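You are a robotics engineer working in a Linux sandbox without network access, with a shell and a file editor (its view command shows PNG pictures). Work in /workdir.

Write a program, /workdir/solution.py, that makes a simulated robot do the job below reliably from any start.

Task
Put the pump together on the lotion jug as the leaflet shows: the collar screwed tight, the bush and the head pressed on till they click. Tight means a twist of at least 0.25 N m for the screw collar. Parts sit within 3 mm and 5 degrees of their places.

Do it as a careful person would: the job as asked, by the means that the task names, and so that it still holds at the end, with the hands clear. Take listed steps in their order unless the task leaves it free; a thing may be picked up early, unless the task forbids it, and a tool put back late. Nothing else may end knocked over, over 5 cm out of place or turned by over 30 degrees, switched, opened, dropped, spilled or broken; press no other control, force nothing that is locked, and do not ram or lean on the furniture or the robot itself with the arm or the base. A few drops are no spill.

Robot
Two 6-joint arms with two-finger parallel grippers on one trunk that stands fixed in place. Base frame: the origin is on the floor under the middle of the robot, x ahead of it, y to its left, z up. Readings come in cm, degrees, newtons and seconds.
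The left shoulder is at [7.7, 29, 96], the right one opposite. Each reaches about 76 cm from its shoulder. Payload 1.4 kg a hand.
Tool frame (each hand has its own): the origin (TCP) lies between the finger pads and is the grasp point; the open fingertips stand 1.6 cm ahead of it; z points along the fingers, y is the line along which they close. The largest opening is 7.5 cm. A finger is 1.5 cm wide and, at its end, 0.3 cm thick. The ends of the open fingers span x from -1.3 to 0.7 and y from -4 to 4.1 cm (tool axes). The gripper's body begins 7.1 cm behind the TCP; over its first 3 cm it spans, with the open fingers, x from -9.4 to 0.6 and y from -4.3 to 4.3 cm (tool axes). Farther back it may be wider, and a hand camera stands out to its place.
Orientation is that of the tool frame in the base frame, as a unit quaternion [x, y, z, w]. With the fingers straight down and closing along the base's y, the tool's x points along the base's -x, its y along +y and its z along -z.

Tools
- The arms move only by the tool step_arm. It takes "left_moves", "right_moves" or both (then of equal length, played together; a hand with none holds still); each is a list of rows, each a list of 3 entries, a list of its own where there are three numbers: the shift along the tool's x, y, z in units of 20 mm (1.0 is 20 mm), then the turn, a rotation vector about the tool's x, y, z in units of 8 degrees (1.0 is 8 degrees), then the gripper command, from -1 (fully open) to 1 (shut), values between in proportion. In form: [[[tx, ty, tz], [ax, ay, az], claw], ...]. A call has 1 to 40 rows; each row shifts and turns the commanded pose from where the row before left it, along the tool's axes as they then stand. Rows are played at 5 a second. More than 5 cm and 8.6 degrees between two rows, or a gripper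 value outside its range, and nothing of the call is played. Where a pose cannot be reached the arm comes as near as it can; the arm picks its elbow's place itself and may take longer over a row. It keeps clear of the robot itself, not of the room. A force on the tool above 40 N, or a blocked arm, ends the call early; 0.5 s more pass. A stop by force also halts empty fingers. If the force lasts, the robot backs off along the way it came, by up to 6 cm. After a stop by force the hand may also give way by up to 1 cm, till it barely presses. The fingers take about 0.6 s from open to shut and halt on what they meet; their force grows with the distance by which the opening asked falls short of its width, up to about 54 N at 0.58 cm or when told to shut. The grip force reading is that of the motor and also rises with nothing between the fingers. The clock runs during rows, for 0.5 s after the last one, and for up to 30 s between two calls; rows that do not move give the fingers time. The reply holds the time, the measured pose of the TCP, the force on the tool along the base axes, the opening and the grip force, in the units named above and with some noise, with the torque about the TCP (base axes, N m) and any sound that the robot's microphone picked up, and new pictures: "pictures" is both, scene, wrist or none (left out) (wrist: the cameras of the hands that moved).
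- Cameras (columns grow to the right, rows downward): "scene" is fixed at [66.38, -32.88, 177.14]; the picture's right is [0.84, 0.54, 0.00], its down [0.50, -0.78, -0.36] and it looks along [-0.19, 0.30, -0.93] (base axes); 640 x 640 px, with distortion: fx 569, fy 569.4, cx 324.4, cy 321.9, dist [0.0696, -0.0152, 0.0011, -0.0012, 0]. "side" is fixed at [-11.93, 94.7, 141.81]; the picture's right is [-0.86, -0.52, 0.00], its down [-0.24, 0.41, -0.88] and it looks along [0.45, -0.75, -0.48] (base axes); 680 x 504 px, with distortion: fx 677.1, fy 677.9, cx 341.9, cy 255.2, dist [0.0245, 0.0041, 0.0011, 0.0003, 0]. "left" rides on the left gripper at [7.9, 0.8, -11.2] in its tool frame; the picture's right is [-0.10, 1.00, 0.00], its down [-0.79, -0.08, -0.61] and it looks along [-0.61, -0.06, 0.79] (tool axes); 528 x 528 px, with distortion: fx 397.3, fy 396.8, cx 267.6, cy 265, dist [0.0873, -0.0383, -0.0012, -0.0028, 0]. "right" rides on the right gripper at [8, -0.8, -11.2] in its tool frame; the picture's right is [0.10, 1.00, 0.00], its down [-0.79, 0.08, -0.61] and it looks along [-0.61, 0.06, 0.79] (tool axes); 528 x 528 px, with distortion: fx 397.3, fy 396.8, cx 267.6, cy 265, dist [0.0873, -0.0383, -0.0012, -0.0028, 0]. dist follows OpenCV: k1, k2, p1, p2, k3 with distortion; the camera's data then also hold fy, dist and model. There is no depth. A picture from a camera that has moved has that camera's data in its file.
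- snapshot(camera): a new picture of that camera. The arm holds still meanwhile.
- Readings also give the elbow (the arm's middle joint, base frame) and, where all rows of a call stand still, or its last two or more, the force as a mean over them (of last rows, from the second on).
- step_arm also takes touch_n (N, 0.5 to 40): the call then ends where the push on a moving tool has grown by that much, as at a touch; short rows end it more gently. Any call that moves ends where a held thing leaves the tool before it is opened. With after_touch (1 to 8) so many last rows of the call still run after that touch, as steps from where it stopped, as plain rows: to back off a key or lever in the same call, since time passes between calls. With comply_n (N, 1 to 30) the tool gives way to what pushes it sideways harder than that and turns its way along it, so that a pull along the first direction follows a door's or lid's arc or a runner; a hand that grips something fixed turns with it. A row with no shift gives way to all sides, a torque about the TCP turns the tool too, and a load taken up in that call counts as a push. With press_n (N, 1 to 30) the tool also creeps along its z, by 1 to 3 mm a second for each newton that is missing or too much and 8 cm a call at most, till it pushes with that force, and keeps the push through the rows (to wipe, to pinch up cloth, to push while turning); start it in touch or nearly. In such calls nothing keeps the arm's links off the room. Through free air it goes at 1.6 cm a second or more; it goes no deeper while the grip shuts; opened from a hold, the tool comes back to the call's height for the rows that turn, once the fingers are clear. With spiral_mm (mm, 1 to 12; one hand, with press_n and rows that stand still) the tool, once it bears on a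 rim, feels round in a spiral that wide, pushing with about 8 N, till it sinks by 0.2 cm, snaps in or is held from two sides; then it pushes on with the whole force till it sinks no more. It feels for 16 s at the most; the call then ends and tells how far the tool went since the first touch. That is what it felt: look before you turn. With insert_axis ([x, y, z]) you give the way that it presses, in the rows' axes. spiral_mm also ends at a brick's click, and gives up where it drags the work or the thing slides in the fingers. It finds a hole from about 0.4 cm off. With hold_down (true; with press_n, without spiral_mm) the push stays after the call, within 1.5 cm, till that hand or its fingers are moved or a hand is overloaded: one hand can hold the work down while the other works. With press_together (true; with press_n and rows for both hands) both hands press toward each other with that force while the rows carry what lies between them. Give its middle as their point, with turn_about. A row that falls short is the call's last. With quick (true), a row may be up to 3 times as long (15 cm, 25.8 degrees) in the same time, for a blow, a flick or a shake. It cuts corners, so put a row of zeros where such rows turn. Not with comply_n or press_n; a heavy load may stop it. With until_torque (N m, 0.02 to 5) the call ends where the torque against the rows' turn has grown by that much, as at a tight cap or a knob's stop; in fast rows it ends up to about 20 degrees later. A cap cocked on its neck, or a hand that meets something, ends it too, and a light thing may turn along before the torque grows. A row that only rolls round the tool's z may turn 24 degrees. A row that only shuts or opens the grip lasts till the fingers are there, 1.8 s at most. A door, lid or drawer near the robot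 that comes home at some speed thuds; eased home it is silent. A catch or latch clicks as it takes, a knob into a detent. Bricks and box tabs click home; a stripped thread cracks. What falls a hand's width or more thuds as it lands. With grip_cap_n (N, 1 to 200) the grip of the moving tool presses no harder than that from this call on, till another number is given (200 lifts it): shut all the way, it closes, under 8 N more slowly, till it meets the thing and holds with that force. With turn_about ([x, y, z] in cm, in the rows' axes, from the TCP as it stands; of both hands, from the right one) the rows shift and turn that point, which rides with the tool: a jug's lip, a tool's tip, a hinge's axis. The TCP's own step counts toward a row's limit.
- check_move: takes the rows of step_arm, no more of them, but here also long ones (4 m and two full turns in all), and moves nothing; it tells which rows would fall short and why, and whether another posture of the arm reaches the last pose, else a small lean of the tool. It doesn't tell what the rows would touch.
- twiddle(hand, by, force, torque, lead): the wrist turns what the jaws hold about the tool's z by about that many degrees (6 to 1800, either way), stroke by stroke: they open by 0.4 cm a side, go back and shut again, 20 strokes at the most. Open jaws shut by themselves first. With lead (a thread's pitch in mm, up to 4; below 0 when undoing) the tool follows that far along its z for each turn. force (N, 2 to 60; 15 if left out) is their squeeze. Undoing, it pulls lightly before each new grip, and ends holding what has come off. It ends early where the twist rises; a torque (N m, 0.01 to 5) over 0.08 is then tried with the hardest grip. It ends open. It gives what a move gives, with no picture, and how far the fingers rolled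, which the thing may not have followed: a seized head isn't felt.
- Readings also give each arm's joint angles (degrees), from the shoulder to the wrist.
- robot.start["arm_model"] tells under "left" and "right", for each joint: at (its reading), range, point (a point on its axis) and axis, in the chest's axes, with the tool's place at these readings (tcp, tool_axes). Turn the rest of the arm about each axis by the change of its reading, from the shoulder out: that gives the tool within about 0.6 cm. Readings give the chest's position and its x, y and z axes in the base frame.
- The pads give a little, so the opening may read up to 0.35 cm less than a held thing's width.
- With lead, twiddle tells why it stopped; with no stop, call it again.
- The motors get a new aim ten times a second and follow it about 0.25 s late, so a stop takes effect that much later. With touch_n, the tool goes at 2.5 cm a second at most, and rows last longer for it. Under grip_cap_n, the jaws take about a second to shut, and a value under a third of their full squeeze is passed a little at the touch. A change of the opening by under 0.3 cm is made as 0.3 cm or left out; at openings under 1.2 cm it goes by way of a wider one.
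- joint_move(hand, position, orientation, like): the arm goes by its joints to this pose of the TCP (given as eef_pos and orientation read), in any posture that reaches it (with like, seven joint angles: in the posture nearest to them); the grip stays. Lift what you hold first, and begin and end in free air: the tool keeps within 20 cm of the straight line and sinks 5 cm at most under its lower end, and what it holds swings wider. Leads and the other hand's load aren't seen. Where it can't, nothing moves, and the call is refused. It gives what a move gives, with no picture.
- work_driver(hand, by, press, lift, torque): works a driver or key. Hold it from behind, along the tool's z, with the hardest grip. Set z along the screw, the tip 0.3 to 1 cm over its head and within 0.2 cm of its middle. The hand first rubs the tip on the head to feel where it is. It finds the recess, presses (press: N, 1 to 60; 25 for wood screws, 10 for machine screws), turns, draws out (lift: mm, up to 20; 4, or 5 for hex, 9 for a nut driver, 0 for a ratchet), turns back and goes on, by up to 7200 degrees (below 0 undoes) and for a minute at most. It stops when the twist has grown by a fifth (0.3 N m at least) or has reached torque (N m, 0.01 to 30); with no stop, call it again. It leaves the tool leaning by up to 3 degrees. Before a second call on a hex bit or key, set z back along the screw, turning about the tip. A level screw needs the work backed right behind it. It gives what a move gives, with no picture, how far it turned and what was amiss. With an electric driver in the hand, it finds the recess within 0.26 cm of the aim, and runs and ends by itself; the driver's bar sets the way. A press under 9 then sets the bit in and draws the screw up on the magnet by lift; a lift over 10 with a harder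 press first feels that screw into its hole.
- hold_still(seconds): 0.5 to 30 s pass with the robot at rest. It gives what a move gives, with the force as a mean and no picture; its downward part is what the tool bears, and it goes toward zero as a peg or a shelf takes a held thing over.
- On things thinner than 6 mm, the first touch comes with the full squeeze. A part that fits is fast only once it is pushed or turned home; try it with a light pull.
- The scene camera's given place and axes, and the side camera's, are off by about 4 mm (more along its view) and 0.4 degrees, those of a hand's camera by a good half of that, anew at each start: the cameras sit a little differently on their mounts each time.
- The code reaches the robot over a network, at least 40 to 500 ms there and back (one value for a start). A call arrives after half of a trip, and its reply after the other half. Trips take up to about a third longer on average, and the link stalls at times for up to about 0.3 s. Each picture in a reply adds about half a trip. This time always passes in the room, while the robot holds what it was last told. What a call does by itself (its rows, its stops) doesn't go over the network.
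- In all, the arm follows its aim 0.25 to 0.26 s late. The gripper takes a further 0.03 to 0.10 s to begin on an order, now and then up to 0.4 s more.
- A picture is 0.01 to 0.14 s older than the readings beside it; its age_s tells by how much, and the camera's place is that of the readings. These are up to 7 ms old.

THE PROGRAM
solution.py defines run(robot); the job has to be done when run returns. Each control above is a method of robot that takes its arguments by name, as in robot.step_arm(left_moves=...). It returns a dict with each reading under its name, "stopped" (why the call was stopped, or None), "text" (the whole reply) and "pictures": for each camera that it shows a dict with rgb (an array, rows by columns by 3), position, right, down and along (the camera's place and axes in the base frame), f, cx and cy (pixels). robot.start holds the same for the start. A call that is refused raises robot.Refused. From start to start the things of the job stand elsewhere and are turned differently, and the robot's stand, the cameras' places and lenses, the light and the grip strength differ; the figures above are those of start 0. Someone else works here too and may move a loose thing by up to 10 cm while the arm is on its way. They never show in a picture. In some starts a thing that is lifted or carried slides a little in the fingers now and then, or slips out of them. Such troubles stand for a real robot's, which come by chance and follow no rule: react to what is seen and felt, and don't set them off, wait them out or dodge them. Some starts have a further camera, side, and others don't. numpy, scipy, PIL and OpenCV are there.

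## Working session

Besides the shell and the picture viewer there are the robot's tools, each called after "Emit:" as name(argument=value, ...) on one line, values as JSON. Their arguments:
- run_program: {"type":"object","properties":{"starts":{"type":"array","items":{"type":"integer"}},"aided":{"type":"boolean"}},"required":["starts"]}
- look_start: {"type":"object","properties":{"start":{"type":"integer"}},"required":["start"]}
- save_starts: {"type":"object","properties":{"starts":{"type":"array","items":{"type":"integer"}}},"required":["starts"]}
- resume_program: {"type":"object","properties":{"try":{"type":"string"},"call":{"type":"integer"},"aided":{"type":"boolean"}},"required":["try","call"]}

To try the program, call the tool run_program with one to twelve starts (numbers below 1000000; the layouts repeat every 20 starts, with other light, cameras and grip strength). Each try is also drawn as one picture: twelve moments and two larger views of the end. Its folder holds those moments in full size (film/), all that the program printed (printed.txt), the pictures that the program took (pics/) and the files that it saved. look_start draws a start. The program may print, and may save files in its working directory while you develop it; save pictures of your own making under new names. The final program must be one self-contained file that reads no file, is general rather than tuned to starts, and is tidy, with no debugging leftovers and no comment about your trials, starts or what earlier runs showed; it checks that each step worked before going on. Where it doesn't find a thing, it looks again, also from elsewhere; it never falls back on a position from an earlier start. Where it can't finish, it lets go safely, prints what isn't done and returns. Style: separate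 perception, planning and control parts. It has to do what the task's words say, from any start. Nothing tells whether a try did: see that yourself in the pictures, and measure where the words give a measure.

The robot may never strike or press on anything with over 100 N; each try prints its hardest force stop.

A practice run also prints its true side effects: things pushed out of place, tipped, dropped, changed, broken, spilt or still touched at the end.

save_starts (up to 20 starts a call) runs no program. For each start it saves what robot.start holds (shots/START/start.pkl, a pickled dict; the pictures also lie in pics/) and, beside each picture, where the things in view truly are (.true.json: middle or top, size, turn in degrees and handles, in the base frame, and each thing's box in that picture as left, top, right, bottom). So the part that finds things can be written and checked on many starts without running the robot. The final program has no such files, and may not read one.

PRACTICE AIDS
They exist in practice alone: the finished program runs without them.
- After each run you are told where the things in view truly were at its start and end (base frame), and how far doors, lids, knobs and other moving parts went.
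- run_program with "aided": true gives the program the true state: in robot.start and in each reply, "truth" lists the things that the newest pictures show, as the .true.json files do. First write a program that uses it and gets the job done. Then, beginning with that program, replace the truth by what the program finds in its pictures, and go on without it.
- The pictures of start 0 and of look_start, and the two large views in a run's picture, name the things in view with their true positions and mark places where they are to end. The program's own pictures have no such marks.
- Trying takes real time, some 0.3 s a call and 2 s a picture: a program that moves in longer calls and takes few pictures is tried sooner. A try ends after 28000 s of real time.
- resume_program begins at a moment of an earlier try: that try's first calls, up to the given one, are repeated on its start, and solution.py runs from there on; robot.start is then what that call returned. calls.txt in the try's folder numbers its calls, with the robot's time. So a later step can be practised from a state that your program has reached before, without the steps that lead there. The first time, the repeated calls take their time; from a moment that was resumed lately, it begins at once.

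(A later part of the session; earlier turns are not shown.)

```bash
cd /workdir; python build.py dev; cat dev/hooks.py; cat src/_head.py src/t_task.py
```

```text
2858 lines
# development hooks: logging, overlay pictures, checkpoints, truth
exec(open('/workdir/dev/truthy.py').read())
import traceback
class Dev: calls=0; pics=0; out=None; truth={}; t0=time.time(); last=None; raw=False
def log(*a):
    if Dev.out is None: Dev.out=open('log.txt','w')
    print('[%d]'%Dev.calls,*[('%.2f'%x if isinstance(x,(float,np.floating)) else x) for x in a],file=Dev.out,flush=True)
def describe(t):
    if t.hand is None: return 'NONE'
    f=lambda T:'-' if T is None else '%.0f/%.0f'%(heading(np.cross(T[:3,1],UP))/DEG,np.arccos(-T[2,2])/DEG)
    return '%s %s %.1f %s>%s h%.1f w%.1f'%(type(t.target).__name__,t.hand[0],t.cost,f(t.take.tool),f(t.leave.tool),t.leave.height,t.hold.width)
def note_truth(r):
    t=r.get('truth')
    if t is None: return
    for x in (t['things'] if isinstance(t,dict) else t):
        n=short(x)
        if n: Dev.truth[n]=dict(x,call=Dev.calls)
class Proxy:
    def __init__(s,robot): s.r=robot;s.start=robot.start;s.Refused=robot.Refused;s.f=open('replies.txt','w');note_truth(robot.start)
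    def __getattr__(s,k):
        if k.startswith('__'): raise AttributeError(k)
        fn=getattr(s.r,k)
        def call(**kw):
            r=fn(**kw);Dev.calls+=1;note_truth(r)
            if k!='snapshot':
                Dev.last=r
                print('[%d]'%Dev.calls,k,{a:(len(b) if a.endswith('moves') else b) for a,b in kw.items()},r['text'].replace('\n',' | '),file=s.f,flush=True)
                if r.get('stopped'): log('STOPPED',r['stopped'])
                for key in r:
                    if 'sound' in key or 'hear' in key: log('SOUND',r[key])
            return r
        return call
_fit=View.fit
def _dev_fit(self,name,guess=None,covariance=None):
    f=_fit(self,name,guess,covariance)
    self.fits.append((name,f))
    return f
View.fit=_dev_fit
_init=View.__init__
def _dev_init(self,scene,source,data):
    _init(self,scene,source,data);self.fits=[];self.call=Dev.calls
View.__init__=_dev_init
_study=View.study
def _dev_study(self,names):
    self.fits=[];r=_study(self,names);dots_={};txt=[]
    for n,f in self.fits:
        if f.count<8: continue
        txt.append('%s%s %.2f/%.0f/%d'%(n,'' if r.get(n) else ('?' if r.get(n) is None else '!'),f.support,f.surprise,f.count))
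        o=Outline(self.picture,SHAPES[n],f.pose,self.hider([n]));dots_[n]=(r.get(n),o.seen_at(f.pose)[0].astype('f4')) if len(o) else (None,np.zeros((0,2)))
    log('  look',self.source,', '.join(txt))
    os.makedirs('v',exist_ok=True);pickle.dump((self.source,dots_),open('v/%d.pkl'%self.call,'wb'))
    cv2.imwrite('v/%d.jpg'%self.call,self.picture.rgb[:,:,::-1],[1,95])
    return r
View.study=_dev_study
def truth_report(cell,names):
    for n in names:
        t=Dev.truth.get(n)
        if t and cell.scene.knows(n): log('   TRUTH',n,t['centre'],'tilt',t['tilt'],'yaw',t['yaw'],'@',t['call'],'belief-true',true_point(n,cell.scene.pose(n))-t['centre'])
def checkpoint(cell,tag):
    b=cell.scene.belief
    st=dict(calls=Dev.calls,scene={k:v for k,v in cell.scene.__dict__.items() if k not in('belief','arms')},poses=b.poses,parents=b.parents,slots=b.slots,cov=b.covariance,
            arms={h:(a.values,a.reading) for h,a in b.arms.items()},ctl={h:(a.aim,a.claw,a.gripped) for h,a in cell.arms.items()},truth=Dev.truth,start=Dev.start,tag=tag)
    os.makedirs('ck',exist_ok=True);pickle.dump(st,open('ck/%d.pkl'%Dev.calls,'wb'));log('CHECKPOINT',tag,Dev.calls,'real %.0f cpu %.0f'%(time.time()-Dev.t0,time.process_time()))
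def restore(robot,path):
    st=pickle.load(open(path,'rb'));Dev.start=st['start'];px=Proxy(robot);px.start=st['start'];cell=Cell(px);b=cell.scene.belief
    cell.scene.__dict__.update(st['scene']);b.poses,b.parents,b.slots,b.covariance=st['poses'],st['parents'],st['slots'],st['cov']
    for h in HANDS:
        b.arms[h].values=st['arms'][h][0];b.arms[h].read(st['arms'][h][1]);cell.arms[h].aim,cell.arms[h].claw,cell.arms[h].gripped=st['ctl'][h]
    Dev.calls=st['calls'];Dev.truth=st['truth'];return cell
def begin(robot):
    Dev.start={k:v for k,v in robot.start.items() if k!='truth'};return Cell(Proxy(robot))
_rows=Arm.rows
def _dev_rows(self,w):
    self.dev_goal=(self.model.q.copy(),np.array(w[-1]),self.aim.copy());return _rows(self,w)
Arm.rows=_dev_rows
_play=Arm.play
def _dev_play(self,rows,**o):
    g=self.__dict__.pop('dev_goal',None);r=_play(self,rows,**o)
    if g is not None:
        c=self.model.chain;e=gap(c.pose(g[1]),c.pose(self.model.q))
        if Dev.raw: log('  move',self.hand[0],len(rows),'dq',(g[1]-g[0])/DEG,'err',(self.model.q-g[1])/DEG,'xyz',e[:3],'F',np.array(r[self.hand+'_force']))
        with open('moves.pkl','ab') as f: pickle.dump((Dev.calls,self.hand,g,self.aim.copy(),self.model.q.copy(),rows,o,r['stopped']),f)
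    return r
Arm.play=_dev_play

import builtins
def dev_run(robot,ck=None,first=None,last=None):
    if ck and robot.start['time']>0:
        def far(c):
            st=pickle.load(open('/workdir/runs/%s/ck/%s.pkl'%tuple(c.split(':')[:2]),'rb'))
            return sum(size(st['arms'][h][1][:3,3]-robot.start[h+'_eef_pos']) for h in HANDS)
        c=min(ck.split(','),key=far).split(':');ck='/workdir/runs/%s/ck/%s.pkl'%tuple(c[:2]);first=c[2].replace('_',' ');last=c[3].replace('_',' ') if len(c)>3 else last
    else: ck=None
    cell=restore(robot,ck) if ck else begin(robot);names=list(PARTS);left=names[names.index(first) if first else 0:names.index(last)+1 if last else None]
    try:
        try:
            if not ck: survey(cell);log('KNOWN',[n for n in PARTS if cell.scene.knows(n)]);truth_report(cell,list(PARTS));checkpoint(cell,'survey')
            for n in list(left):
                fit_part(cell,n);left.remove(n);truth_report(cell,[n]);checkpoint(cell,n)
        except (Setback,Impasse) as e: log('GIVE UP',e)
        stand_down(cell)
    except Exception: log('CRASH',traceback.format_exc())
    log('END',left or 'DONE','real %.0f cpu %.0f'%(time.time()-Dev.t0,time.process_time()),'sim',Dev.last['time'])
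_find_part=find_part
def find_part(view,name,**k):
    n=len(view.fits);r=_find_part(view,name,**k);del view.fits[n:]
    if r: log('  found',name,view.scene.pose(name)[:3,3],'tilt %.0f'%(tilt(view.scene.pose(name))/DEG),'support %.2f'%view.supports.get(name,0))
    return r
_find_on_jug=find_on_jug
def find_on_jug(views,name,poses):
    for v in views: v.fits=[]
    r=_find_on_jug(views,name,poses)
    log('  on jug',name,r,[' '.join('%.2f/%d'%(f.support,f.count) for n,f in v.fits[:min(len(poses),12)]) for v in views]);return r
for _n in ('take','put_on','set_down','press_home','screw_tight','search'):
    def _w(f,_n=_n):
        def g(cell,name,*a):
            checkpoint(cell,'before %s %s'%(_n,name));return f(cell,name,*a)
        return g
    globals()[_n]=_w(globals()[_n])
from contextlib import suppress
from dataclasses import dataclass
from functools import cache, cached_property
from itertools import product

import cv2
import numpy as np
from scipy.spatial import ConvexHull
from scipy.spatial.transform import Rotation
# ======================================================================================
# The job 2: taking, carrying and fitting parts
# ======================================================================================

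PECKS = ((-0.03, 0), (-0.2, 0), (0.16, 0), (0.08, 0.12), (0.08, -0.12), (-0.1, 0.2), (-0.1, -0.2))   # outward, across


def take(cell, name, transfer):
    """Brings the fingers round a loose part, looking on the way, shuts them on it and lifts it."""
    scene, arm, planned = cell.scene, cell.arms[transfer.hand], cell.scene.pose(name)

    def grasp():
        return like(name, scene.pose(name), planned) @ inv(planned) @ transfer.take.tool

    def sighted(afresh):
        view, seen = observe(cell, arm.hand)
        support = view.supports.get(name, 0)
        if afresh and support < (0.55 if shiny(name) else 0.65) and find_part(view, name, beat=support + 0.08):
            seen[name] = True
        shift, turn = difference(name, scene.pose(name), planned)
        if seen[name] is False:
            scene.lose(name)
            raise Setback(f"the {name} is not where it was")
        if shift > 0.7 or turn > 8:
            raise Setback(f"the {name} does not lie as it seemed to")
        return bool(seen[name])

    cell.park(other(arm.hand))
    arm.go_to(backed(grasp(), APPROACH), transfer.take.opening)
    found = sighted(afresh=True)
    arm.glide(backed(grasp(), 1.8))
    if not sighted(afresh=not found) and not found:
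        scene.lose(name)
        raise Setback(f"the {name} cannot be made out")
    arm.glide(grasp(), 0.2)
    sighted(afresh=False)
    if size(gap(arm.tool, grasp())[:3]) > 0.15:
        arm.glide(grasp(), 0.2)
    log("grasp error", gap(arm.tool, grasp()) * [1, 1, 1, 57, 57, 57])  #dev
    arm.shut(PARTS[name].squeeze)
    log("opening", arm.opening, transfer.hold.width)  #dev
    if not (arm.opening > 0.15 if transfer.hold.makeshift else arm.grips(transfer.hold.width)):
        raise Setback(f"the fingers did not shut on the {name}")
    scene.sounds.clear()
    scene.belief.attach(name, arm.hand)
    if transfer.hold.makeshift:
        scene.belief.loosen(name, doubts(name, 0.3, 15))
    else:
        meant, aligned = inv(transfer.take.tool) @ planned, not (PARTS[name].wall or PARTS[name].form == "ball")
        scene.belief.loosen(name, doubts(name, 0.15, 3))
        scene.belief.constrain(arm.hand, name, lambda pose: (pose - meant)[1, 2:], (DEG if aligned else 9, 0.06))
    lift_clear(cell, arm, name)
    check_hold(cell, arm, name)


def lift_clear(cell, arm, name):
    """Lifts a held part off the table, or off the jug and all that is on it."""
    scene = cell.scene
    on_jug = size((scene.pose(name) - scene.pose("jug"))[:2, 3]) < 4
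    rise = clear_height(scene, name) - height_over_seat(scene, name) if on_jug else TABLE + 3.3 - lowest(name, scene.pose(name))
    if rise > 0.3:
        arm.glide(lifted(arm.tool, rise))


def check_hold(cell, arm, name, strict=True):
    """Sees how the part lies in the fingers now. Gives what the picture shows to be there."""
    scene = cell.scene
    scene.belief.loosen(name, scene.slack(name) / 100 + doubts(name, 0.02, 0.3))
    view, seen = observe(cell, arm.hand)
    if not seen[name]:
        scene.belief.loosen(name, 2 * scene.slack(name))
        seen[name] = view.measure(name)
    if not arm.holding() or strict and seen[name] is False:
        raise Setback(f"the {name} is not in the fingers as it was")
    return seen


def tool_for(scene, name, pose, near):
    """The pose of the tool, close to the one given, that brings the part that it holds to a pose."""
    held = scene.belief.poses[name]
    return like(name, pose, near @ held) @ inv(held)


def set_down(cell, name, transfer):
    """Lays a held part on the table."""
    scene, arm, pose = cell.scene, cell.arms[transfer.hand], lifted(transfer.target.pose, transfer.leave.height)
    cell.park(other(arm.hand))
    arm.go_to(tool_for(scene, name, lifted(pose, 3.0), transfer.leave.tool))
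    check_hold(cell, arm, name, strict=False)
    arm.glide(tool_for(scene, name, lifted(pose, 1.0), arm.tool), 0.3)
    check_hold(cell, arm, name, strict=False)
    arm.lower(tool_for(scene, name, lifted(pose, 0.05), arm.tool))
    arm.open(transfer.leave.opening)
    scene.belief.attach(name, None)
    scene.belief.loosen(name, doubts(name, 0.25 + transfer.leave.height, 4))
    arm.back_off()
    observe(cell, arm.hand)


def line_up(cell, arm, name, height):
    """Comes down to a height over the seat, again and again, until both cameras see the part on the axis."""
    scene, bias = cell.scene, np.zeros(3)
    for attempt in range(5):
        for extra, pace in ((1.0, 0.3), (0.0, 0.2)):
            arm.glide(frame(bias) @ tool_for(scene, name, entry_pose(scene, name, height + extra), arm.tool), pace)
        sights = check_hold(cell, arm, name), observe(cell, other(arm.hand))[1]
        if not any(seen[thing] for seen in sights for thing in ("jug", PARTS[name].onto)):
            raise Setback("the jug cannot be made out")
        off, turn = miss(scene, name), difference(name, scene.pose(name), entry_pose(scene, name, height))[1]
        log("miss", off, "turn", turn, "height", height_over_seat(scene, name) - height)  #dev
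        if size(off) < PARTS[name].play * (1 + 0.25 * attempt) and turn < 2 + 0.5 * attempt:
            return
        bias += 0.5 * np.clip(off, -0.2, 0.2) * (attempt > 0)
    raise Setback(f"the {name} does not line up")


def bring_down(cell, arm, name, height):
    """Lowers a part that is lined up. Where it lands on the rim, it is tried again a little to this side or that."""
    scene, part, start = cell.scene, PARTS[name], arm.tool
    outward, probe = spin(heading(start[:3, 3] - arm.model.chain.base)), max(height, part.safe - 0.7)

    def at(level):
        return frame(apply(outward, [*shift, 0])) @ tool_for(scene, name, entry_pose(scene, name, level), start)

    def has_entered(leeway):
        return height_over_seat(scene, name) < part.safe + leeway and size(miss(scene, name)) < 0.55

    for attempt, shift in enumerate(PECKS):
        if attempt:
            arm.glide(at(part.meets + 1.2), 0.3)
            scene.jolt()
            check_hold(cell, arm, name)
            observe(cell, other(arm.hand))
            arm.glide(at(part.meets + 0.7), 0.2)
        arm.lower(at(probe))
        log("down", attempt, miss(scene, name), height_over_seat(scene, name), "probe", probe, "lean", tilt(scene.pose(part.onto)) / DEG)  #dev
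        if has_entered(0):
            break
    if has_entered(0) and name == "bush":       # it stands the piston upright as it goes down
        enter_seated(scene, part.onto)
        arm.lower(at(probe - 0.2))
    if has_entered(0) and probe > height + 0.1:
        arm.lower(at(height))
    scene.jolt()
    check_hold(cell, arm, name)
    log("down at", height_over_seat(scene, name), "for", height)  #dev
    if not has_entered(0.1):
        raise Setback(f"the {name} met something on its way down")


def put_on(cell, name, transfer):
    """Carries a held part over the jug, lines it up, lowers it and lets go."""
    scene, arm, part, leave = cell.scene, cell.arms[transfer.hand], PARTS[name], transfer.leave
    last = part.meets + 0.55 if part.safe else leave.height
    high = tool_for(scene, name, entry_pose(scene, name, max(clear_height(scene, name), last + 1.3)), leave.tool)
    low = tool_for(scene, name, lifted(seat_pose(scene, name), leave.height), leave.tool)
    take_stations(cell, arm.hand, [high, low, backed(low, APPROACH)], mouth(scene, name))
    scene.belief.loosen(name, scene.slack(name) / 12)
    check_hold(cell, arm, name)
    observe(cell, other(arm.hand))
    line_up(cell, arm, name, last)
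    if part.safe:
        bring_down(cell, arm, name, max(leave.height, part.waits - 0.15))
    if leave.height < part.waits:
        arm.shut(FIRMEST)
        arm.press_till_click(scene.pose(name)[:3, 3], height_over_seat(scene, name))
    let_go(cell, arm, name, leave.opening)


def let_go(cell, arm, name, opening):
    """Opens the fingers over the jug, draws them back, and sees where the part has come to rest."""
    scene = cell.scene
    height = height_over_seat(scene, name)
    arm.open(opening)
    scene.lose(name)
    scene.jolt()
    arm.back_off()
    views = [observe(cell, hand)[0] for hand in HANDS]
    if not see_on_jug(scene, views, name, height, yaws=[0]):
        if "snap" in scene.sounds or PARTS[name].sunk and "thud" not in scene.sounds:
            enter_seated(scene, name)


def check_rest(scene, name):
    """Sees to it that a part on the jug rests as it should; if not, it counts as loose again."""
    part, height = PARTS[name], height_over_seat(scene, name)
    turn = difference(name, scene.pose(name), seat_pose(scene, name))[1]
    log("rests", name, "height", height, "miss", miss(scene, name), "turn", turn)  #dev
    if part.form != "ball" and (height > part.waits + 0.45 or size(miss(scene, name)) > 0.45
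                                or turn > (3.8 if part.form == "keyed" else 8)):
        scene.belief.attach(name, None)
        raise Setback(f"the {name} does not sit right")


def press_home(cell, name):
    """Presses a part down with the fingertips until it clicks."""
    scene, spot, opening = cell.scene, np.array([0.6, 0, FINGERTIP]), PARTS[name].pressed_at

    def top():
        return apply(scene.pose(name), [0, 0, SHAPES[name].corners[:, 2].max()])

    def over(height):
        return frame(top() + height * UP, turn) @ frame(-spot)

    wide = opening and opening + 1.2
    hand, turn = plan_reach(scene, name, top(), spot, wide)
    arm = cell.arms[hand]
    take_stations(cell, hand, [backed(over(0.4), APPROACH), over(0)], top(), wide)
    for back, pace in ((1.2, 0.5), (0.0, 0.2)):
        observe(cell, hand)
        arm.glide(backed(over(0.4), back), pace)
    for each in HANDS:
        observe(cell, each)
    log("press error", gap(arm.tool, over(0.4))[:3])  #dev
    if size(gap(arm.tool, over(0.4))[:2]) > 0.12:
        arm.glide(over(0.3), 0.2)
    arm.open(opening)
    start = arm.tool
    arm.press_till_click(top(), apply(start, spot)[2] - top()[2] + PARTS[name].waits)
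    arm.glide(lifted(start, 0.5), 0.3)
    arm.open(wide)
    scene.jolt()
    scene.belief.loosen(name, doubts(name, (0, 0, PARTS[name].waits), 1.5))
    arm.back_off()
    for each in HANDS:
        observe(cell, each)
    log("pressed", scene.sounds, height_over_seat(scene, name))  #dev
    if scene.clicks_due:
        raise Setback(f"the {name} has not clicked")


def screw_tight(cell, name):
    """Screws the collar down stroke by stroke, and then pulls it tight."""
    scene, spot, stroke, width = cell.scene, np.array([0, 0, 0.6]), 80 * DEG, PARTS[name].grips[0][1]

    def middle():
        return scene.pose(name)[:3, 3]

    def grip():
        return frame(middle() + 0.3 * UP, turn) @ frame(-spot)

    def arc(angle, drop=0.0):
        shares = np.linspace(0, 1, int(abs(angle) / (3 * DEG)) + 2)[1:]
        return [lifted(frame(middle()) @ spin(angle * share) @ frame(-middle()) @ arm.tool, -drop * share) for share in shares]

    hand, turn = plan_reach(scene, name, middle() - 0.4 * UP, spot, width + 1.6, stroke)
    arm, jams = cell.arms[hand], 0
    swept = [frame(middle()) @ spin(-stroke * share) @ frame(-middle()) @ grip() for share in (0, 0.5, 1)]
    take_stations(cell, hand, [backed(grip(), APPROACH), *swept], middle(), width + 1.6)
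    observe(cell, hand)
    for _ in range(20):
        arm.glide(grip(), 0.3)
        for each in HANDS:
            observe(cell, each)
        height = height_over_seat(scene, name)
        if size(gap(arm.tool, grip())[:3]) > 0.15:
            arm.glide(grip(), 0.2)
        arm.shut(FIRMEST)
        if not arm.grips(width):
            raise Setback(f"the fingers did not shut on the {name}")
        stopped = arm.trace(arc(-stroke, 0.16), until_torque=0.3)["stopped"]
        log("stroke", height, bool(stopped), "tilt", tilt(scene.pose(name)) / DEG)  #dev
        tight = stopped and height < 0.3 and any(arm.twist(arc(-degrees * DEG)) > TIGHT for degrees in np.arange(1.5, 8, 0.75))
        if stopped and height >= 0.3:
            jams += 1
            arm.trace(arc(turn_onto(UP, arm.tool[:3, 1], turn[:, 1]) + 20 * DEG * (jams > 1)), until_torque=0.6)
        if stopped:
            arm.relax()
        arm.open(width + 1.6)
        scene.jolt()
        scene.belief.loosen(name, doubts(name, 0.08, 0.5))
        if tight or jams > 3:
            break
        arm.follow(arm.waypoints(arc(turn_onto(UP, arm.tool[:3, 1], turn[:, 1]))))
    arm.back_off(APPROACH + 1)
    if not tight:
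        raise Setback(f"the {name} does not come tight")


# ======================================================================================
# The job 3: the steps in their order, and what to do when one fails
# ======================================================================================

TIGHT = 0.48        # N m as read, which includes the wrist's friction


def recover(cell):
    """After a setback: notes what has left the fingers, and draws the hands back from what they were at."""
    scene = cell.scene
    for arm in cell.arms.values():
        with suppress(Setback):
            arm.relax()
            name = scene.held_by(arm.hand)
            if name and arm.holding() and "snap" not in scene.sounds:
                lift_clear(cell, arm, name)
                continue
            if name:
                scene.lose(name)
            if arm.claw == 1.0:
                arm.open(min(arm.opening + 1.2, WIDEST))
            if Room(scene, arm.hand).clearance(arm.tool, arm.opening) < 2.0 or name:
                arm.back_off()


def finish(cell, name):
    """Makes fast a part that rests on the jug. One that has clicked is never pulled off again."""
    if "snap" not in cell.scene.sounds:
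        check_rest(cell.scene, name)
    if PARTS[name].pressed_at is not None and cell.scene.clicks_due:
        press_home(cell, name)
    elif name == "collar":
        screw_tight(cell, name)


def move_part(cell, name, transfer):
    """Carries out the next piece of a transfer, and remembers where it went wrong if it does."""
    loose = cell.scene.is_loose(name)
    try:
        (take if loose else put_on if isinstance(transfer.target, OnJug) else set_down)(cell, name, transfer)
    except Setback:
        cell.scene.mishaps.append((transfer.hand, (transfer.take if loose else transfer.leave).tool))
        raise


def fit_part(cell, name):
    """Takes a part from wherever it is to its place, one step at a time."""
    scene, patience, relays = cell.scene, 3, 0
    scene.mishaps.clear()
    scene.sounds.clear()
    scene.clicks_due += PARTS[name].pressed_at is not None
    for _ in range(30):
        try:
            if not scene.knows(name):
                search(cell, name)
            elif name in scene.assembly():
                return finish(cell, name)
            else:
                transfer = plan_move(scene, name, scene.is_loose(name) or patience > 0 or PARTS[name].form == "ball", relays)
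                log(name, describe(transfer))  #dev
                if transfer.hand is None:
                    raise Impasse(f"there is no way to handle the {name} as it lies")
                patience = 3 * (not transfer.hold.makeshift) if scene.is_loose(name) else patience - 1
                move_part(cell, name, transfer)
                relays += scene.is_loose(name)
        except Setback as setback:
            print(f"{name}: {setback}")
            log("SETBACK", name, setback)  #dev
            recover(cell)
    raise Impasse(f"the {name} would not go into place")


def stand_down(cell):
    """Lays down what is held, and takes both hands away."""
    recover(cell)
    for hand, arm in cell.arms.items():
        with suppress(Setback):
            if name := cell.scene.held_by(hand):
                transfer = plan_move(cell.scene, name, direct=False)
                if transfer.hand:
                    set_down(cell, name, transfer)
    for hand in HANDS:
        with suppress(Setback):
            cell.park(hand)


def run(robot):
    cell, left_to_do = Cell(robot), list(PARTS)
    try:
        survey(cell)
        for name in PARTS:
            fit_part(cell, name)
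            left_to_do.remove(name)
    except (Setback, Impasse) as trouble:
        print(f"Giving up: {trouble}.")
    stand_down(cell)
    print("Not fitted: " + ", ".join(left_to_do) if left_to_do else "The pump is together.")
```

Emit:
run_program(starts=[261,278,266,279,268,271,260,265,267,269,272,275])

```text
start 261: the program ran to its end; ended at 1125 s after 569 calls; force stops 0; side effects: none; picture: runs/034_start261/film.png
truly, at the start (base frame, cm): neck gasket middle [45.5, 12.4, 75.7], turned -81.0 degrees; pump barrel middle [38.0, 27.2, 76.5], turned 72.0 degrees; steel ball middle [51.3, 31.7, 75.5], turned -58.0 degrees; pump spring middle [58.5, 29.9, 77.0], turned 47.0 degrees; pump piston middle [51.4, 8.1, 78.3], turned 15.0 degrees; blue ball middle [56.3, -46.8, 75.4], turned -99.0 degrees; lock clip middle [55.4, -37.9, 75.8], turned 166.0 degrees; guide bush middle [56.7, -30.4, 75.7], turned 63.0 degrees; screw collar middle [62.0, -24.9, 75.8], turned -103.0 degrees; pump head middle [45.5, -39.9, 76.2], turned 84.0 degrees; parts board middle [57.1, -37.4, 75.0], turned -104.0 degrees; parts board middle [51.3, 20.4, 76.1], turned -81.0 degrees
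truly, at the end (base frame, cm): neck gasket middle [52.5, -7.9, 86.7], turned -27.0 degrees; pump barrel middle [52.5, -8.0, 82.1], turned 86.0 degrees; steel ball middle [52.5, -8.0, 81.2], turned 72.0 degrees; pump spring middle [52.5, -7.9, 83.4], turned 2.0 degrees; pump piston middle [52.5, -7.9, 89.1], turned 0.0 degrees; blue ball middle [52.5, -7.9, 91.8], turned -53.0 degrees; lock clip middle [53.2, -7.9, 90.2], turned -90.0 degrees; guide bush middle [52.5, -8.0, 88.3], turned 79.0 degrees; screw collar middle [52.5, -8.0, 86.3], turned 55.0 degrees; pump head middle [50.7, -7.9, 92.6], turned -92.0 degrees; parts board middle [57.1, -37.4, 75.0], turned -104.0 degrees; parts board middle [51.3, 20.4, 76.1], turned -81.0 degrees
barrel: the barrel met something on its way down

start 278: the program ran to its end; ended at 949 s after 466 calls; force stops 0; side effects: none; picture: runs/034_start278/film.png
truly, at the start (base frame, cm): neck gasket middle [45.4, 5.2, 75.7], turned -93.0 degrees; pump barrel middle [50.9, 29.3, 75.8], turned -53.0 degrees; steel ball middle [62.4, 20.6, 75.5], turned 137.0 degrees; pump spring middle [54.1, 12.7, 77.0], turned 165.0 degrees; pump piston middle [42.4, 19.1, 78.3], turned -91.0 degrees; blue ball middle [52.1, -39.2, 75.4], turned -5.0 degrees; lock clip middle [64.4, -49.0, 75.6], turned 111.0 degrees; guide bush middle [41.9, -31.3, 75.7], turned 89.0 degrees; screw collar middle [49.6, -30.8, 75.9], turned 12.0 degrees; pump head middle [46.6, -42.3, 76.2], turned 153.0 degrees; parts board middle [50.3, -40.8, 75.0], turned -85.0 degrees
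truly, at the end (base frame, cm): neck gasket middle [52.5, -12.9, 86.7], turned -158.0 degrees; pump barrel middle [52.5, -13.0, 82.1], turned 176.0 degrees; steel ball middle [52.5, -13.0, 81.2], turned 98.0 degrees; pump spring middle [52.4, -12.9, 83.4], turned 136.0 degrees; pump piston middle [52.5, -12.9, 89.1], turned -124.0 degrees; blue ball middle [52.5, -13.0, 91.8], turned 28.0 degrees; lock clip middle [53.2, -13.0, 90.2], turned -93.0 degrees; guide bush middle [52.5, -13.0, 88.3], turned 117.0 degrees; screw collar middle [52.5, -13.0, 86.3], turned -157.0 degrees; pump head middle [50.7, -12.9, 92.6], turned -92.0 degrees; parts board middle [50.3, -40.8, 75.0], turned -85.0 degrees
clip: the clip does not lie as it seemed to

start 266: the program ran to its end; ended at 951 s after 470 calls; force stops 0; side effects: none; picture: runs/034_start266/film.png
truly, at the start (base frame, cm): neck gasket middle [36.0, 24.0, 75.7], turned -97.0 degrees; pump barrel middle [44.1, 28.6, 76.5], turned 105.0 degrees; steel ball middle [54.5, 27.8, 75.5], turned 71.0 degrees; pump spring middle [36.0, 29.4, 77.0], turned -79.0 degrees; pump piston middle [52.3, 18.9, 78.3], turned -106.0 degrees; blue ball middle [37.2, -40.6, 75.4], turned -159.0 degrees; lock clip middle [46.2, -31.6, 75.8], turned 147.0 degrees; guide bush middle [40.6, -20.0, 75.3], turned 119.0 degrees; screw collar middle [50.0, -19.8, 75.8], turned -69.0 degrees; pump head middle [54.7, -28.1, 76.2], turned -88.0 degrees; parts board middle [48.3, -33.3, 75.0], turned -86.0 degrees; parts board middle [43.8, 30.1, 76.1], turned -97.0 degrees
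truly, at the end (base frame, cm): neck gasket middle [42.5, -3.0, 86.7], turned -79.0 degrees; pump barrel middle [42.5, -3.1, 82.1], turned 35.0 degrees; pump spring middle [42.5, -3.1, 83.4], turned -123.0 degrees; pump piston middle [42.5, -3.0, 89.1], turned -143.0 degrees; blue ball middle [42.5, -3.1, 91.8], turned -108.0 degrees; lock clip middle [43.3, -3.1, 90.2], turned -95.0 degrees; guide bush middle [42.5, -3.1, 88.3], turned 80.0 degrees; screw collar middle [42.5, -3.0, 86.3], turned 51.0 degrees; pump head middle [40.7, -3.0, 92.6], turned -92.0 degrees; parts board middle [43.8, 30.1, 76.1], turned -97.0 degrees; parts board middle [48.3, -33.3, 75.0], turned -86.0 degrees
bush: the bush does not lie as it seemed to

start 279: the program ran to its end; ended at 2209 s after 1274 calls; force stops 0; side effects: none; picture: runs/034_start279/film.png
truly, at the start (base frame, cm): neck gasket middle [44.4, 7.6, 75.7], turned -99.0 degrees; pump barrel middle [60.7, 5.0, 76.5], turned -43.0 degrees; steel ball middle [65.7, 24.8, 74.7], turned 11.0 degrees; pump spring middle [49.3, 12.7, 77.0], turned -65.0 degrees; pump piston middle [44.3, 19.8, 78.3], turned 106.0 degrees; blue ball middle [41.7, -49.2, 75.4], turned 26.0 degrees; lock clip middle [49.3, -46.1, 75.8], turned -100.0 degrees; guide bush middle [63.5, -28.7, 75.7], turned -14.0 degrees; screw collar middle [45.7, -31.4, 75.9], turned 84.0 degrees; pump head middle [60.1, -50.7, 76.2], turned -127.0 degrees; parts board middle [51.8, -41.0, 75.0], turned -89.0 degrees
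truly, at the end (base frame, cm): neck gasket middle [52.6, -12.9, 86.7], turned -156.0 degrees; pump barrel middle [52.6, -12.9, 82.1], turned 2.0 degrees; steel ball middle [52.6, -12.9, 81.2], turned -134.0 degrees; pump spring middle [52.5, -13.0, 83.4], turned -99.0 degrees; pump piston middle [52.5, -12.9, 89.2], turned 69.0 degrees; blue ball middle [52.6, -12.9, 91.9], turned 3.0 degrees; lock clip middle [53.3, -12.9, 90.3], turned -89.0 degrees; guide bush middle [52.6, -12.9, 88.4], turned 3.0 degrees; screw collar middle [52.5, -13.0, 86.3], turned -86.0 degrees; pump head middle [50.7, -13.0, 92.7], turned -89.0 degrees; parts board middle [51.8, -41.0, 75.0], turned -89.0 degrees
head: the head has not clicked
head: the head has not clicked
head: the head has not clicked
head: the head has not clicked
head: the head has not clicked
head: the head has not clicked
head: the head has not clicked
head: the head has not clicked
head: the head has not clicked
head: the head has not clicked
head: the head has not clicked
head: the head has not clicked
head: the head has not clicked
head: the head has not clicked
head: the head has not clicked
head: the head has not clicked
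head: the head has not clicked
head: the head has not clicked
head: the head has not clicked
head: the head has not clicked
head: the head has not clicked
head: the head has not clicked
head: the head has not clicked
head: the head has not clicked
head: the head has not clicked
head: the head has not clicked
head: the head has not clicked
head: the head has not clicked

start 268: the program ran to its end; ended at 1268 s after 509 calls; force stops 0; side effects: none; picture: runs/034_start268/film.png
truly, at the start (base frame, cm): neck gasket middle [44.9, 20.8, 75.7], turned -86.0 degrees; pump barrel middle [76.9, 30.3, 75.7], turned 159.0 degrees; steel ball middle [62.5, 22.9, 75.5], turned -8.0 degrees; pump spring middle [49.6, 28.0, 77.0], turned -166.0 degrees; pump piston middle [40.5, 35.2, 78.3], turned 40.0 degrees; blue ball middle [41.4, -39.3, 75.4], turned -84.0 degrees; lock clip middle [50.3, -30.3, 75.8], turned -150.0 degrees; guide bush middle [40.0, -34.5, 75.7], turned -76.0 degrees; screw collar middle [40.6, -26.2, 75.8], turned -41.0 degrees; pump head middle [68.5, -35.4, 75.3], turned 114.0 degrees; parts board middle [52.2, -35.6, 75.0], turned -104.0 degrees; parts board middle [51.5, 28.2, 76.1], turned -86.0 degrees
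truly, at the end (base frame, cm): neck gasket middle [52.5, -2.9, 86.7], turned -33.0 degrees; pump barrel middle [52.5, -3.0, 82.1], turned 124.0 degrees; pump spring middle [52.5, -3.0, 83.4], turned 159.0 degrees; pump piston middle [52.6, -3.0, 89.1], turned 35.0 degrees; blue ball middle [52.5, -2.9, 91.8], turned -65.0 degrees; lock clip middle [53.3, -3.0, 90.2], turned -92.0 degrees; guide bush middle [52.5, -3.0, 88.3], turned -78.0 degrees; screw collar middle [52.5, -3.0, 86.3], turned -152.0 degrees; pump head middle [50.7, -2.8, 92.6], turned -94.0 degrees; parts board middle [52.2, -35.6, 75.0], turned -105.0 degrees; parts board middle [51.5, 28.2, 76.1], turned -86.0 degrees

start 271: the program ran to its end; ended at 1176 s after 561 calls; force stops 0; side effects: none; picture: runs/034_start271/film.png
truly, at the start (base frame, cm): neck gasket middle [47.3, 19.1, 75.7], turned -85.0 degrees; pump barrel middle [64.9, 14.9, 76.4], turned -143.0 degrees; steel ball middle [53.7, 12.7, 74.7], turned 162.0 degrees; pump spring middle [37.5, 32.3, 75.2], turned -74.0 degrees; pump piston middle [43.7, 32.2, 78.3], turned 109.0 degrees; blue ball middle [62.8, -39.5, 75.4], turned 171.0 degrees; lock clip middle [66.5, -34.4, 75.3], turned -7.0 degrees; guide bush middle [41.8, -17.9, 75.3], turned -86.0 degrees; screw collar middle [38.5, -39.6, 75.7], turned -4.0 degrees; pump head middle [53.1, -37.2, 76.2], turned 19.0 degrees; parts board middle [52.5, -32.0, 75.0], turned -90.0 degrees; parts board middle [53.7, 26.6, 76.1], turned -85.0 degrees
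truly, at the end (base frame, cm): neck gasket middle [52.5, -2.9, 86.7], turned -26.0 degrees; pump barrel middle [52.5, -2.9, 82.1], turned 23.0 degrees; steel ball middle [52.5, -2.9, 81.2], turned -172.0 degrees; pump spring middle [52.5, -3.0, 83.4], turned -4.0 degrees; pump piston middle [52.5, -2.9, 89.1], turned 93.0 degrees; blue ball middle [52.5, -2.9, 91.8], turned -167.0 degrees; lock clip middle [53.2, -2.9, 90.2], turned 89.0 degrees; guide bush middle [52.5, -2.9, 88.3], turned -139.0 degrees; screw collar middle [52.5, -3.0, 86.3], turned 156.0 degrees; pump head middle [50.6, -2.8, 92.6], turned -93.0 degrees; parts board middle [49.3, -31.1, 75.0], turned -90.0 degrees; parts board middle [53.7, 26.6, 76.1], turned -85.0 degrees
blue ball: the blue ball is not where it was
clip: the fingers did not shut on the clip
clip: the clip does not lie as it seemed to
clip: the fingers did not shut on the clip
clip: the clip does not lie as it seemed to
clip: the clip does not lie as it seemed to
head: the head does not lie as it seemed to

start 260: the program ran to its end; ended at 1030 s after 494 calls; force stops 0; side effects: none; picture: runs/034_start260/film.png
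truly, at the start (base frame, cm): neck gasket middle [40.5, 14.1, 75.7], turned -87.0 degrees; pump barrel middle [53.3, 12.4, 76.5], turned 94.0 degrees; steel ball middle [49.6, 34.1, 75.5], turned -85.0 degrees; pump spring middle [34.6, 32.7, 77.0], turned -92.0 degrees; pump piston middle [44.9, 29.1, 78.3], turned 63.0 degrees; blue ball middle [36.7, -37.3, 75.4], turned -35.0 degrees; lock clip middle [62.8, -36.5, 75.0], turned 19.0 degrees; guide bush middle [47.0, -24.0, 75.7], turned 98.0 degrees; screw collar middle [53.6, -18.5, 75.9], turned 55.0 degrees; pump head middle [43.3, -40.0, 76.2], turned -123.0 degrees; lotion jug middle [47.5, -3.0, 80.9], turned -90.0 degrees; parts board middle [45.4, -29.6, 75.0], turned -83.0 degrees; parts board middle [47.0, 21.5, 76.1], turned -87.0 degrees; jug holder middle [47.5, -3.0, 75.5], turned -90.0 degrees
truly, at the end (base frame, cm): neck gasket middle [47.6, -3.0, 86.7], turned -44.0 degrees; pump barrel middle [47.5, -2.9, 82.1], turned 40.0 degrees; steel ball middle [47.5, -2.9, 81.2], turned -167.0 degrees; pump spring middle [47.5, -2.9, 83.4], turned -85.0 degrees; pump piston middle [47.6, -2.9, 89.1], turned 17.0 degrees; blue ball middle [47.5, -2.9, 91.8], turned 29.0 degrees; lock clip middle [48.3, -3.0, 90.2], turned -96.0 degrees; guide bush middle [47.5, -2.9, 88.3], turned 114.0 degrees; screw collar middle [47.5, -3.0, 86.3], turned -114.0 degrees; pump head middle [45.7, -2.8, 92.6], turned -93.0 degrees; parts board middle [45.4, -29.6, 75.0], turned -83.0 degrees; parts board middle [47.0, 21.5, 76.1], turned -87.0 degrees

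start 265: the program ran to its end; ended at 1230 s after 582 calls; force stops 0; side effects: none; picture: runs/034_start265/film.png
truly, at the start (base frame, cm): neck gasket middle [34.0, 29.8, 75.7], turned -96.0 degrees; pump barrel middle [57.2, 43.8, 75.8], turned 76.0 degrees; steel ball middle [37.2, 40.6, 75.5], turned 71.0 degrees; pump spring middle [50.5, 19.8, 75.2], turned 173.0 degrees; pump piston middle [39.6, 33.7, 78.3], turned -108.0 degrees; blue ball middle [37.9, -17.3, 75.4], turned -177.0 degrees; lock clip middle [45.3, -21.7, 75.8], turned 95.0 degrees; guide bush middle [28.6, -20.5, 75.5], turned 81.0 degrees; screw collar middle [55.5, -34.3, 75.7], turned 176.0 degrees; pump head middle [55.5, -22.6, 75.4], turned -87.0 degrees; parts board middle [41.7, 36.1, 76.1], turned -96.0 degrees; lotion jug middle [42.5, 7.0, 80.9], turned -90.0 degrees; jug holder middle [42.5, 7.0, 75.5], turned -90.0 degrees; parts board middle [43.0, -22.2, 75.0], turned -92.0 degrees
truly, at the end (base frame, cm): neck gasket middle [42.5, 7.0, 86.7], turned 139.0 degrees; pump barrel middle [42.5, 7.0, 82.1], turned -19.0 degrees; steel ball middle [42.5, 7.0, 81.2], turned 15.0 degrees; pump spring middle [42.5, 7.1, 83.4], turned 73.0 degrees; pump piston middle [42.5, 7.1, 89.1], turned -154.0 degrees; blue ball middle [42.5, 7.2, 91.8], turned -161.0 degrees; lock clip middle [43.2, 7.0, 90.2], turned -91.0 degrees; guide bush middle [42.5, 7.0, 88.3], turned -19.0 degrees; screw collar middle [42.5, 7.0, 86.3], turned 60.0 degrees; pump head middle [40.7, 7.2, 92.6], turned -93.0 degrees; parts board middle [41.8, 36.1, 76.1], turned -96.0 degrees; parts board middle [43.0, -22.2, 75.0], turned -92.0 degrees
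barrel: the fingers did not shut on the barrel
barrel: stopped in row 6 (left hand): the held thing left the tool; the commanded pose is now the measured one
steel ball: the steel ball is not where it was
spring: the spring does not line up

start 267: the program ran to its end; ended at 1021 s after 468 calls; force stops 0; side effects: none; picture: runs/034_start267/film.png
truly, at the start (base frame, cm): neck gasket middle [38.1, 21.9, 75.7], turned -94.0 degrees; pump barrel middle [57.8, 16.8, 76.4], turned -80.0 degrees; steel ball middle [42.3, 18.5, 75.5], turned 163.0 degrees; pump spring middle [54.3, 25.7, 77.0], turned -1.0 degrees; pump piston middle [41.1, 34.5, 78.3], turned 139.0 degrees; blue ball middle [58.4, -30.0, 74.6], turned -58.0 degrees; lock clip middle [33.7, -40.1, 75.8], turned -40.0 degrees; guide bush middle [37.2, -19.7, 75.7], turned -23.0 degrees; screw collar middle [46.7, -18.4, 75.8], turned 28.0 degrees; pump head middle [53.9, -40.7, 76.2], turned -171.0 degrees; parts board middle [42.5, -32.0, 75.0], turned -90.0 degrees; parts board middle [45.5, 28.4, 76.1], turned -94.0 degrees
truly, at the end (base frame, cm): neck gasket middle [42.5, -3.0, 86.7], turned -25.0 degrees; pump barrel middle [42.4, -3.0, 82.1], turned -25.0 degrees; pump spring middle [42.5, -3.0, 83.4], turned -39.0 degrees; pump piston middle [42.4, -2.9, 89.1], turned 89.0 degrees; blue ball middle [42.5, -3.0, 91.8], turned -15.0 degrees; lock clip middle [43.1, -3.0, 90.2], turned -95.0 degrees; guide bush middle [42.4, -3.0, 88.3], turned -17.0 degrees; screw collar middle [42.5, -3.0, 86.3], turned 144.0 degrees; pump head middle [40.6, -2.9, 92.6], turned -93.0 degrees; parts board middle [42.5, -32.0, 75.0], turned -90.0 degrees; parts board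 middle [45.5, 28.4, 76.1], turned -94.0 degrees

start 269: the program ran to its end; ended at 1166 s after 474 calls; force stops 0; side effects: none; picture: runs/034_start269/film.png
truly, at the start (base frame, cm): neck gasket middle [38.5, 21.2, 75.7], turned -88.0 degrees; pump barrel middle [47.4, 25.2, 76.5], turned 97.0 degrees; steel ball middle [58.1, 14.9, 74.7], turned -51.0 degrees; pump spring middle [57.3, 22.4, 77.0], turned -113.0 degrees; pump piston middle [55.7, 32.4, 78.3], turned 180.0 degrees; blue ball middle [43.3, -38.1, 75.4], turned -124.0 degrees; lock clip middle [49.8, -32.3, 75.8], turned 170.0 degrees; guide bush middle [60.9, -20.2, 75.7], turned -107.0 degrees; screw collar middle [42.7, -23.1, 75.9], turned 149.0 degrees; pump head middle [50.1, -39.4, 76.2], turned -113.0 degrees; parts board middle [47.2, -29.0, 75.0], turned -96.0 degrees; parts board middle [45.3, 28.4, 76.1], turned -88.0 degrees
truly, at the end (base frame, cm): neck gasket middle [47.5, -2.9, 86.7], turned -41.0 degrees; pump barrel middle [47.5, -2.9, 82.1], turned 70.0 degrees; steel ball middle [47.5, -2.9, 81.2], turned -44.0 degrees; pump spring middle [47.4, -3.0, 83.4], turned -177.0 degrees; pump piston middle [47.5, -2.9, 89.1], turned 130.0 degrees; blue ball middle [47.5, -2.9, 91.8], turned -83.0 degrees; lock clip middle [48.2, -2.9, 90.2], turned -92.0 degrees; guide bush middle [47.5, -2.9, 88.3], turned -91.0 degrees; screw collar middle [47.5, -3.0, 86.3], turned -14.0 degrees; pump head middle [45.7, -2.9, 92.6], turned -92.0 degrees; parts board middle [45.3, 28.5, 76.1], turned -88.0 degrees; parts board middle [47.2, -29.0, 75.0], turned -96.0 degrees
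barrel: the fingers did not shut on the barrel
spring: the spring cannot be made out

start 272: the program ran to its end; ended at 1322 s after 647 calls; force stops 0; side effects: none; picture: runs/034_start272/film.png
truly, at the start (base frame, cm): neck gasket middle [41.2, 11.5, 75.7], turned -96.0 degrees; pump barrel middle [48.2, 20.6, 76.5], turned 64.0 degrees; steel ball middle [50.0, 14.4, 75.5], turned -95.0 degrees; pump spring middle [62.6, 2.4, 75.2], turned -108.0 degrees; pump piston middle [61.4, 28.0, 78.3], turned 124.0 degrees; blue ball middle [35.8, -43.7, 75.4], turned -63.0 degrees; lock clip middle [52.1, -33.4, 75.8], turned 80.0 degrees; guide bush middle [36.0, -26.5, 75.7], turned -35.0 degrees; screw collar middle [47.6, -24.6, 75.9], turned -170.0 degrees; pump head middle [45.3, -42.2, 76.2], turned 156.0 degrees; lotion jug middle [47.5, -8.0, 80.9], turned -90.0 degrees; jug holder middle [47.5, -8.0, 75.5], turned -90.0 degrees; parts board middle [45.8, -36.5, 75.0], turned -93.0 degrees; parts board middle [48.9, 17.8, 76.1], turned -96.0 degrees
truly, at the end (base frame, cm): neck gasket middle [47.5, -8.0, 86.7], turned -171.0 degrees; pump barrel middle [47.5, -8.0, 82.1], turned -16.0 degrees; steel ball middle [47.5, -8.0, 81.2], turned -8.0 degrees; pump spring middle [47.5, -8.1, 83.4], turned -106.0 degrees; pump piston middle [47.5, -7.9, 89.1], turned 80.0 degrees; blue ball middle [47.6, -7.9, 91.8], turned -27.0 degrees; lock clip middle [48.3, -8.0, 90.2], turned -93.0 degrees; guide bush middle [47.5, -8.0, 88.3], turned -9.0 degrees; screw collar middle [47.5, -8.0, 86.3], turned 20.0 degrees; pump head middle [45.7, -7.9, 92.6], turned -93.0 degrees; parts board middle [45.8, -36.5, 75.0], turned -93.0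 degrees; parts board middle [48.9, 17.8, 76.1], turned -96.0 degrees
barrel: the barrel met something on its way down
spring: stopped in row 7 (left hand): the held thing left the tool; the commanded pose is now the measured one
spring: the spring cannot be made out
spring: the spring met something on its way down
spring: the spring met something on its way down
spring: the spring does not line up
spring: the spring does not lie as it seemed to

start 275: the program ran to its end; ended at 1233 s after 632 calls; force stops 0; side effects: none; picture: runs/034_start275/film.png
truly, at the start (base frame, cm): neck gasket middle [41.7, 18.0, 75.7], turned -94.0 degrees; pump barrel middle [62.6, 29.4, 76.4], turned 122.0 degrees; steel ball middle [59.9, 20.0, 75.5], turned -21.0 degrees; pump spring middle [46.2, 7.2, 76.2], turned -152.0 degrees; pump piston middle [43.3, 28.1, 78.3], turned -73.0 degrees; blue ball middle [51.9, -40.3, 75.4], turned 175.0 degrees; lock clip middle [54.8, -44.7, 75.8], turned 4.0 degrees; guide bush middle [44.0, -23.2, 75.7], turned -1.0 degrees; screw collar middle [56.0, -25.4, 75.9], turned -94.0 degrees; pump head middle [61.5, -45.3, 76.2], turned 18.0 degrees; parts board middle [49.1, 24.6, 76.1], turned -94.0 degrees; parts board middle [53.5, -33.9, 75.0], turned -94.0 degrees
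truly, at the end (base frame, cm): neck gasket middle [47.5, -8.0, 86.7], turned -127.0 degrees; pump barrel middle [47.5, -8.0, 82.1], turned -8.0 degrees; pump spring middle [47.4, -8.0, 83.4], turned -165.0 degrees; pump piston middle [47.5, -8.0, 89.1], turned -75.0 degrees; blue ball middle [47.5, -8.0, 91.8], turned -78.0 degrees; lock clip middle [48.2, -8.1, 90.2], turned -93.0 degrees; guide bush middle [47.5, -8.0, 88.3], turned 15.0 degrees; screw collar middle [47.5, -8.0, 86.3], turned 96.0 degrees; pump head middle [45.6, -7.9, 92.6], turned -93.0 degrees; parts board middle [53.5, -33.9, 75.0], turned -94.0 degrees; parts board middle [49.3, 24.8, 76.1], turned -94.0 degrees
gasket: the gasket does not lie as it seemed to
gasket: the gasket does not lie as it seemed to
barrel: the barrel met something on its way down
barrel: the barrel met something on its way down
barrel: the barrel met something on its way down
```

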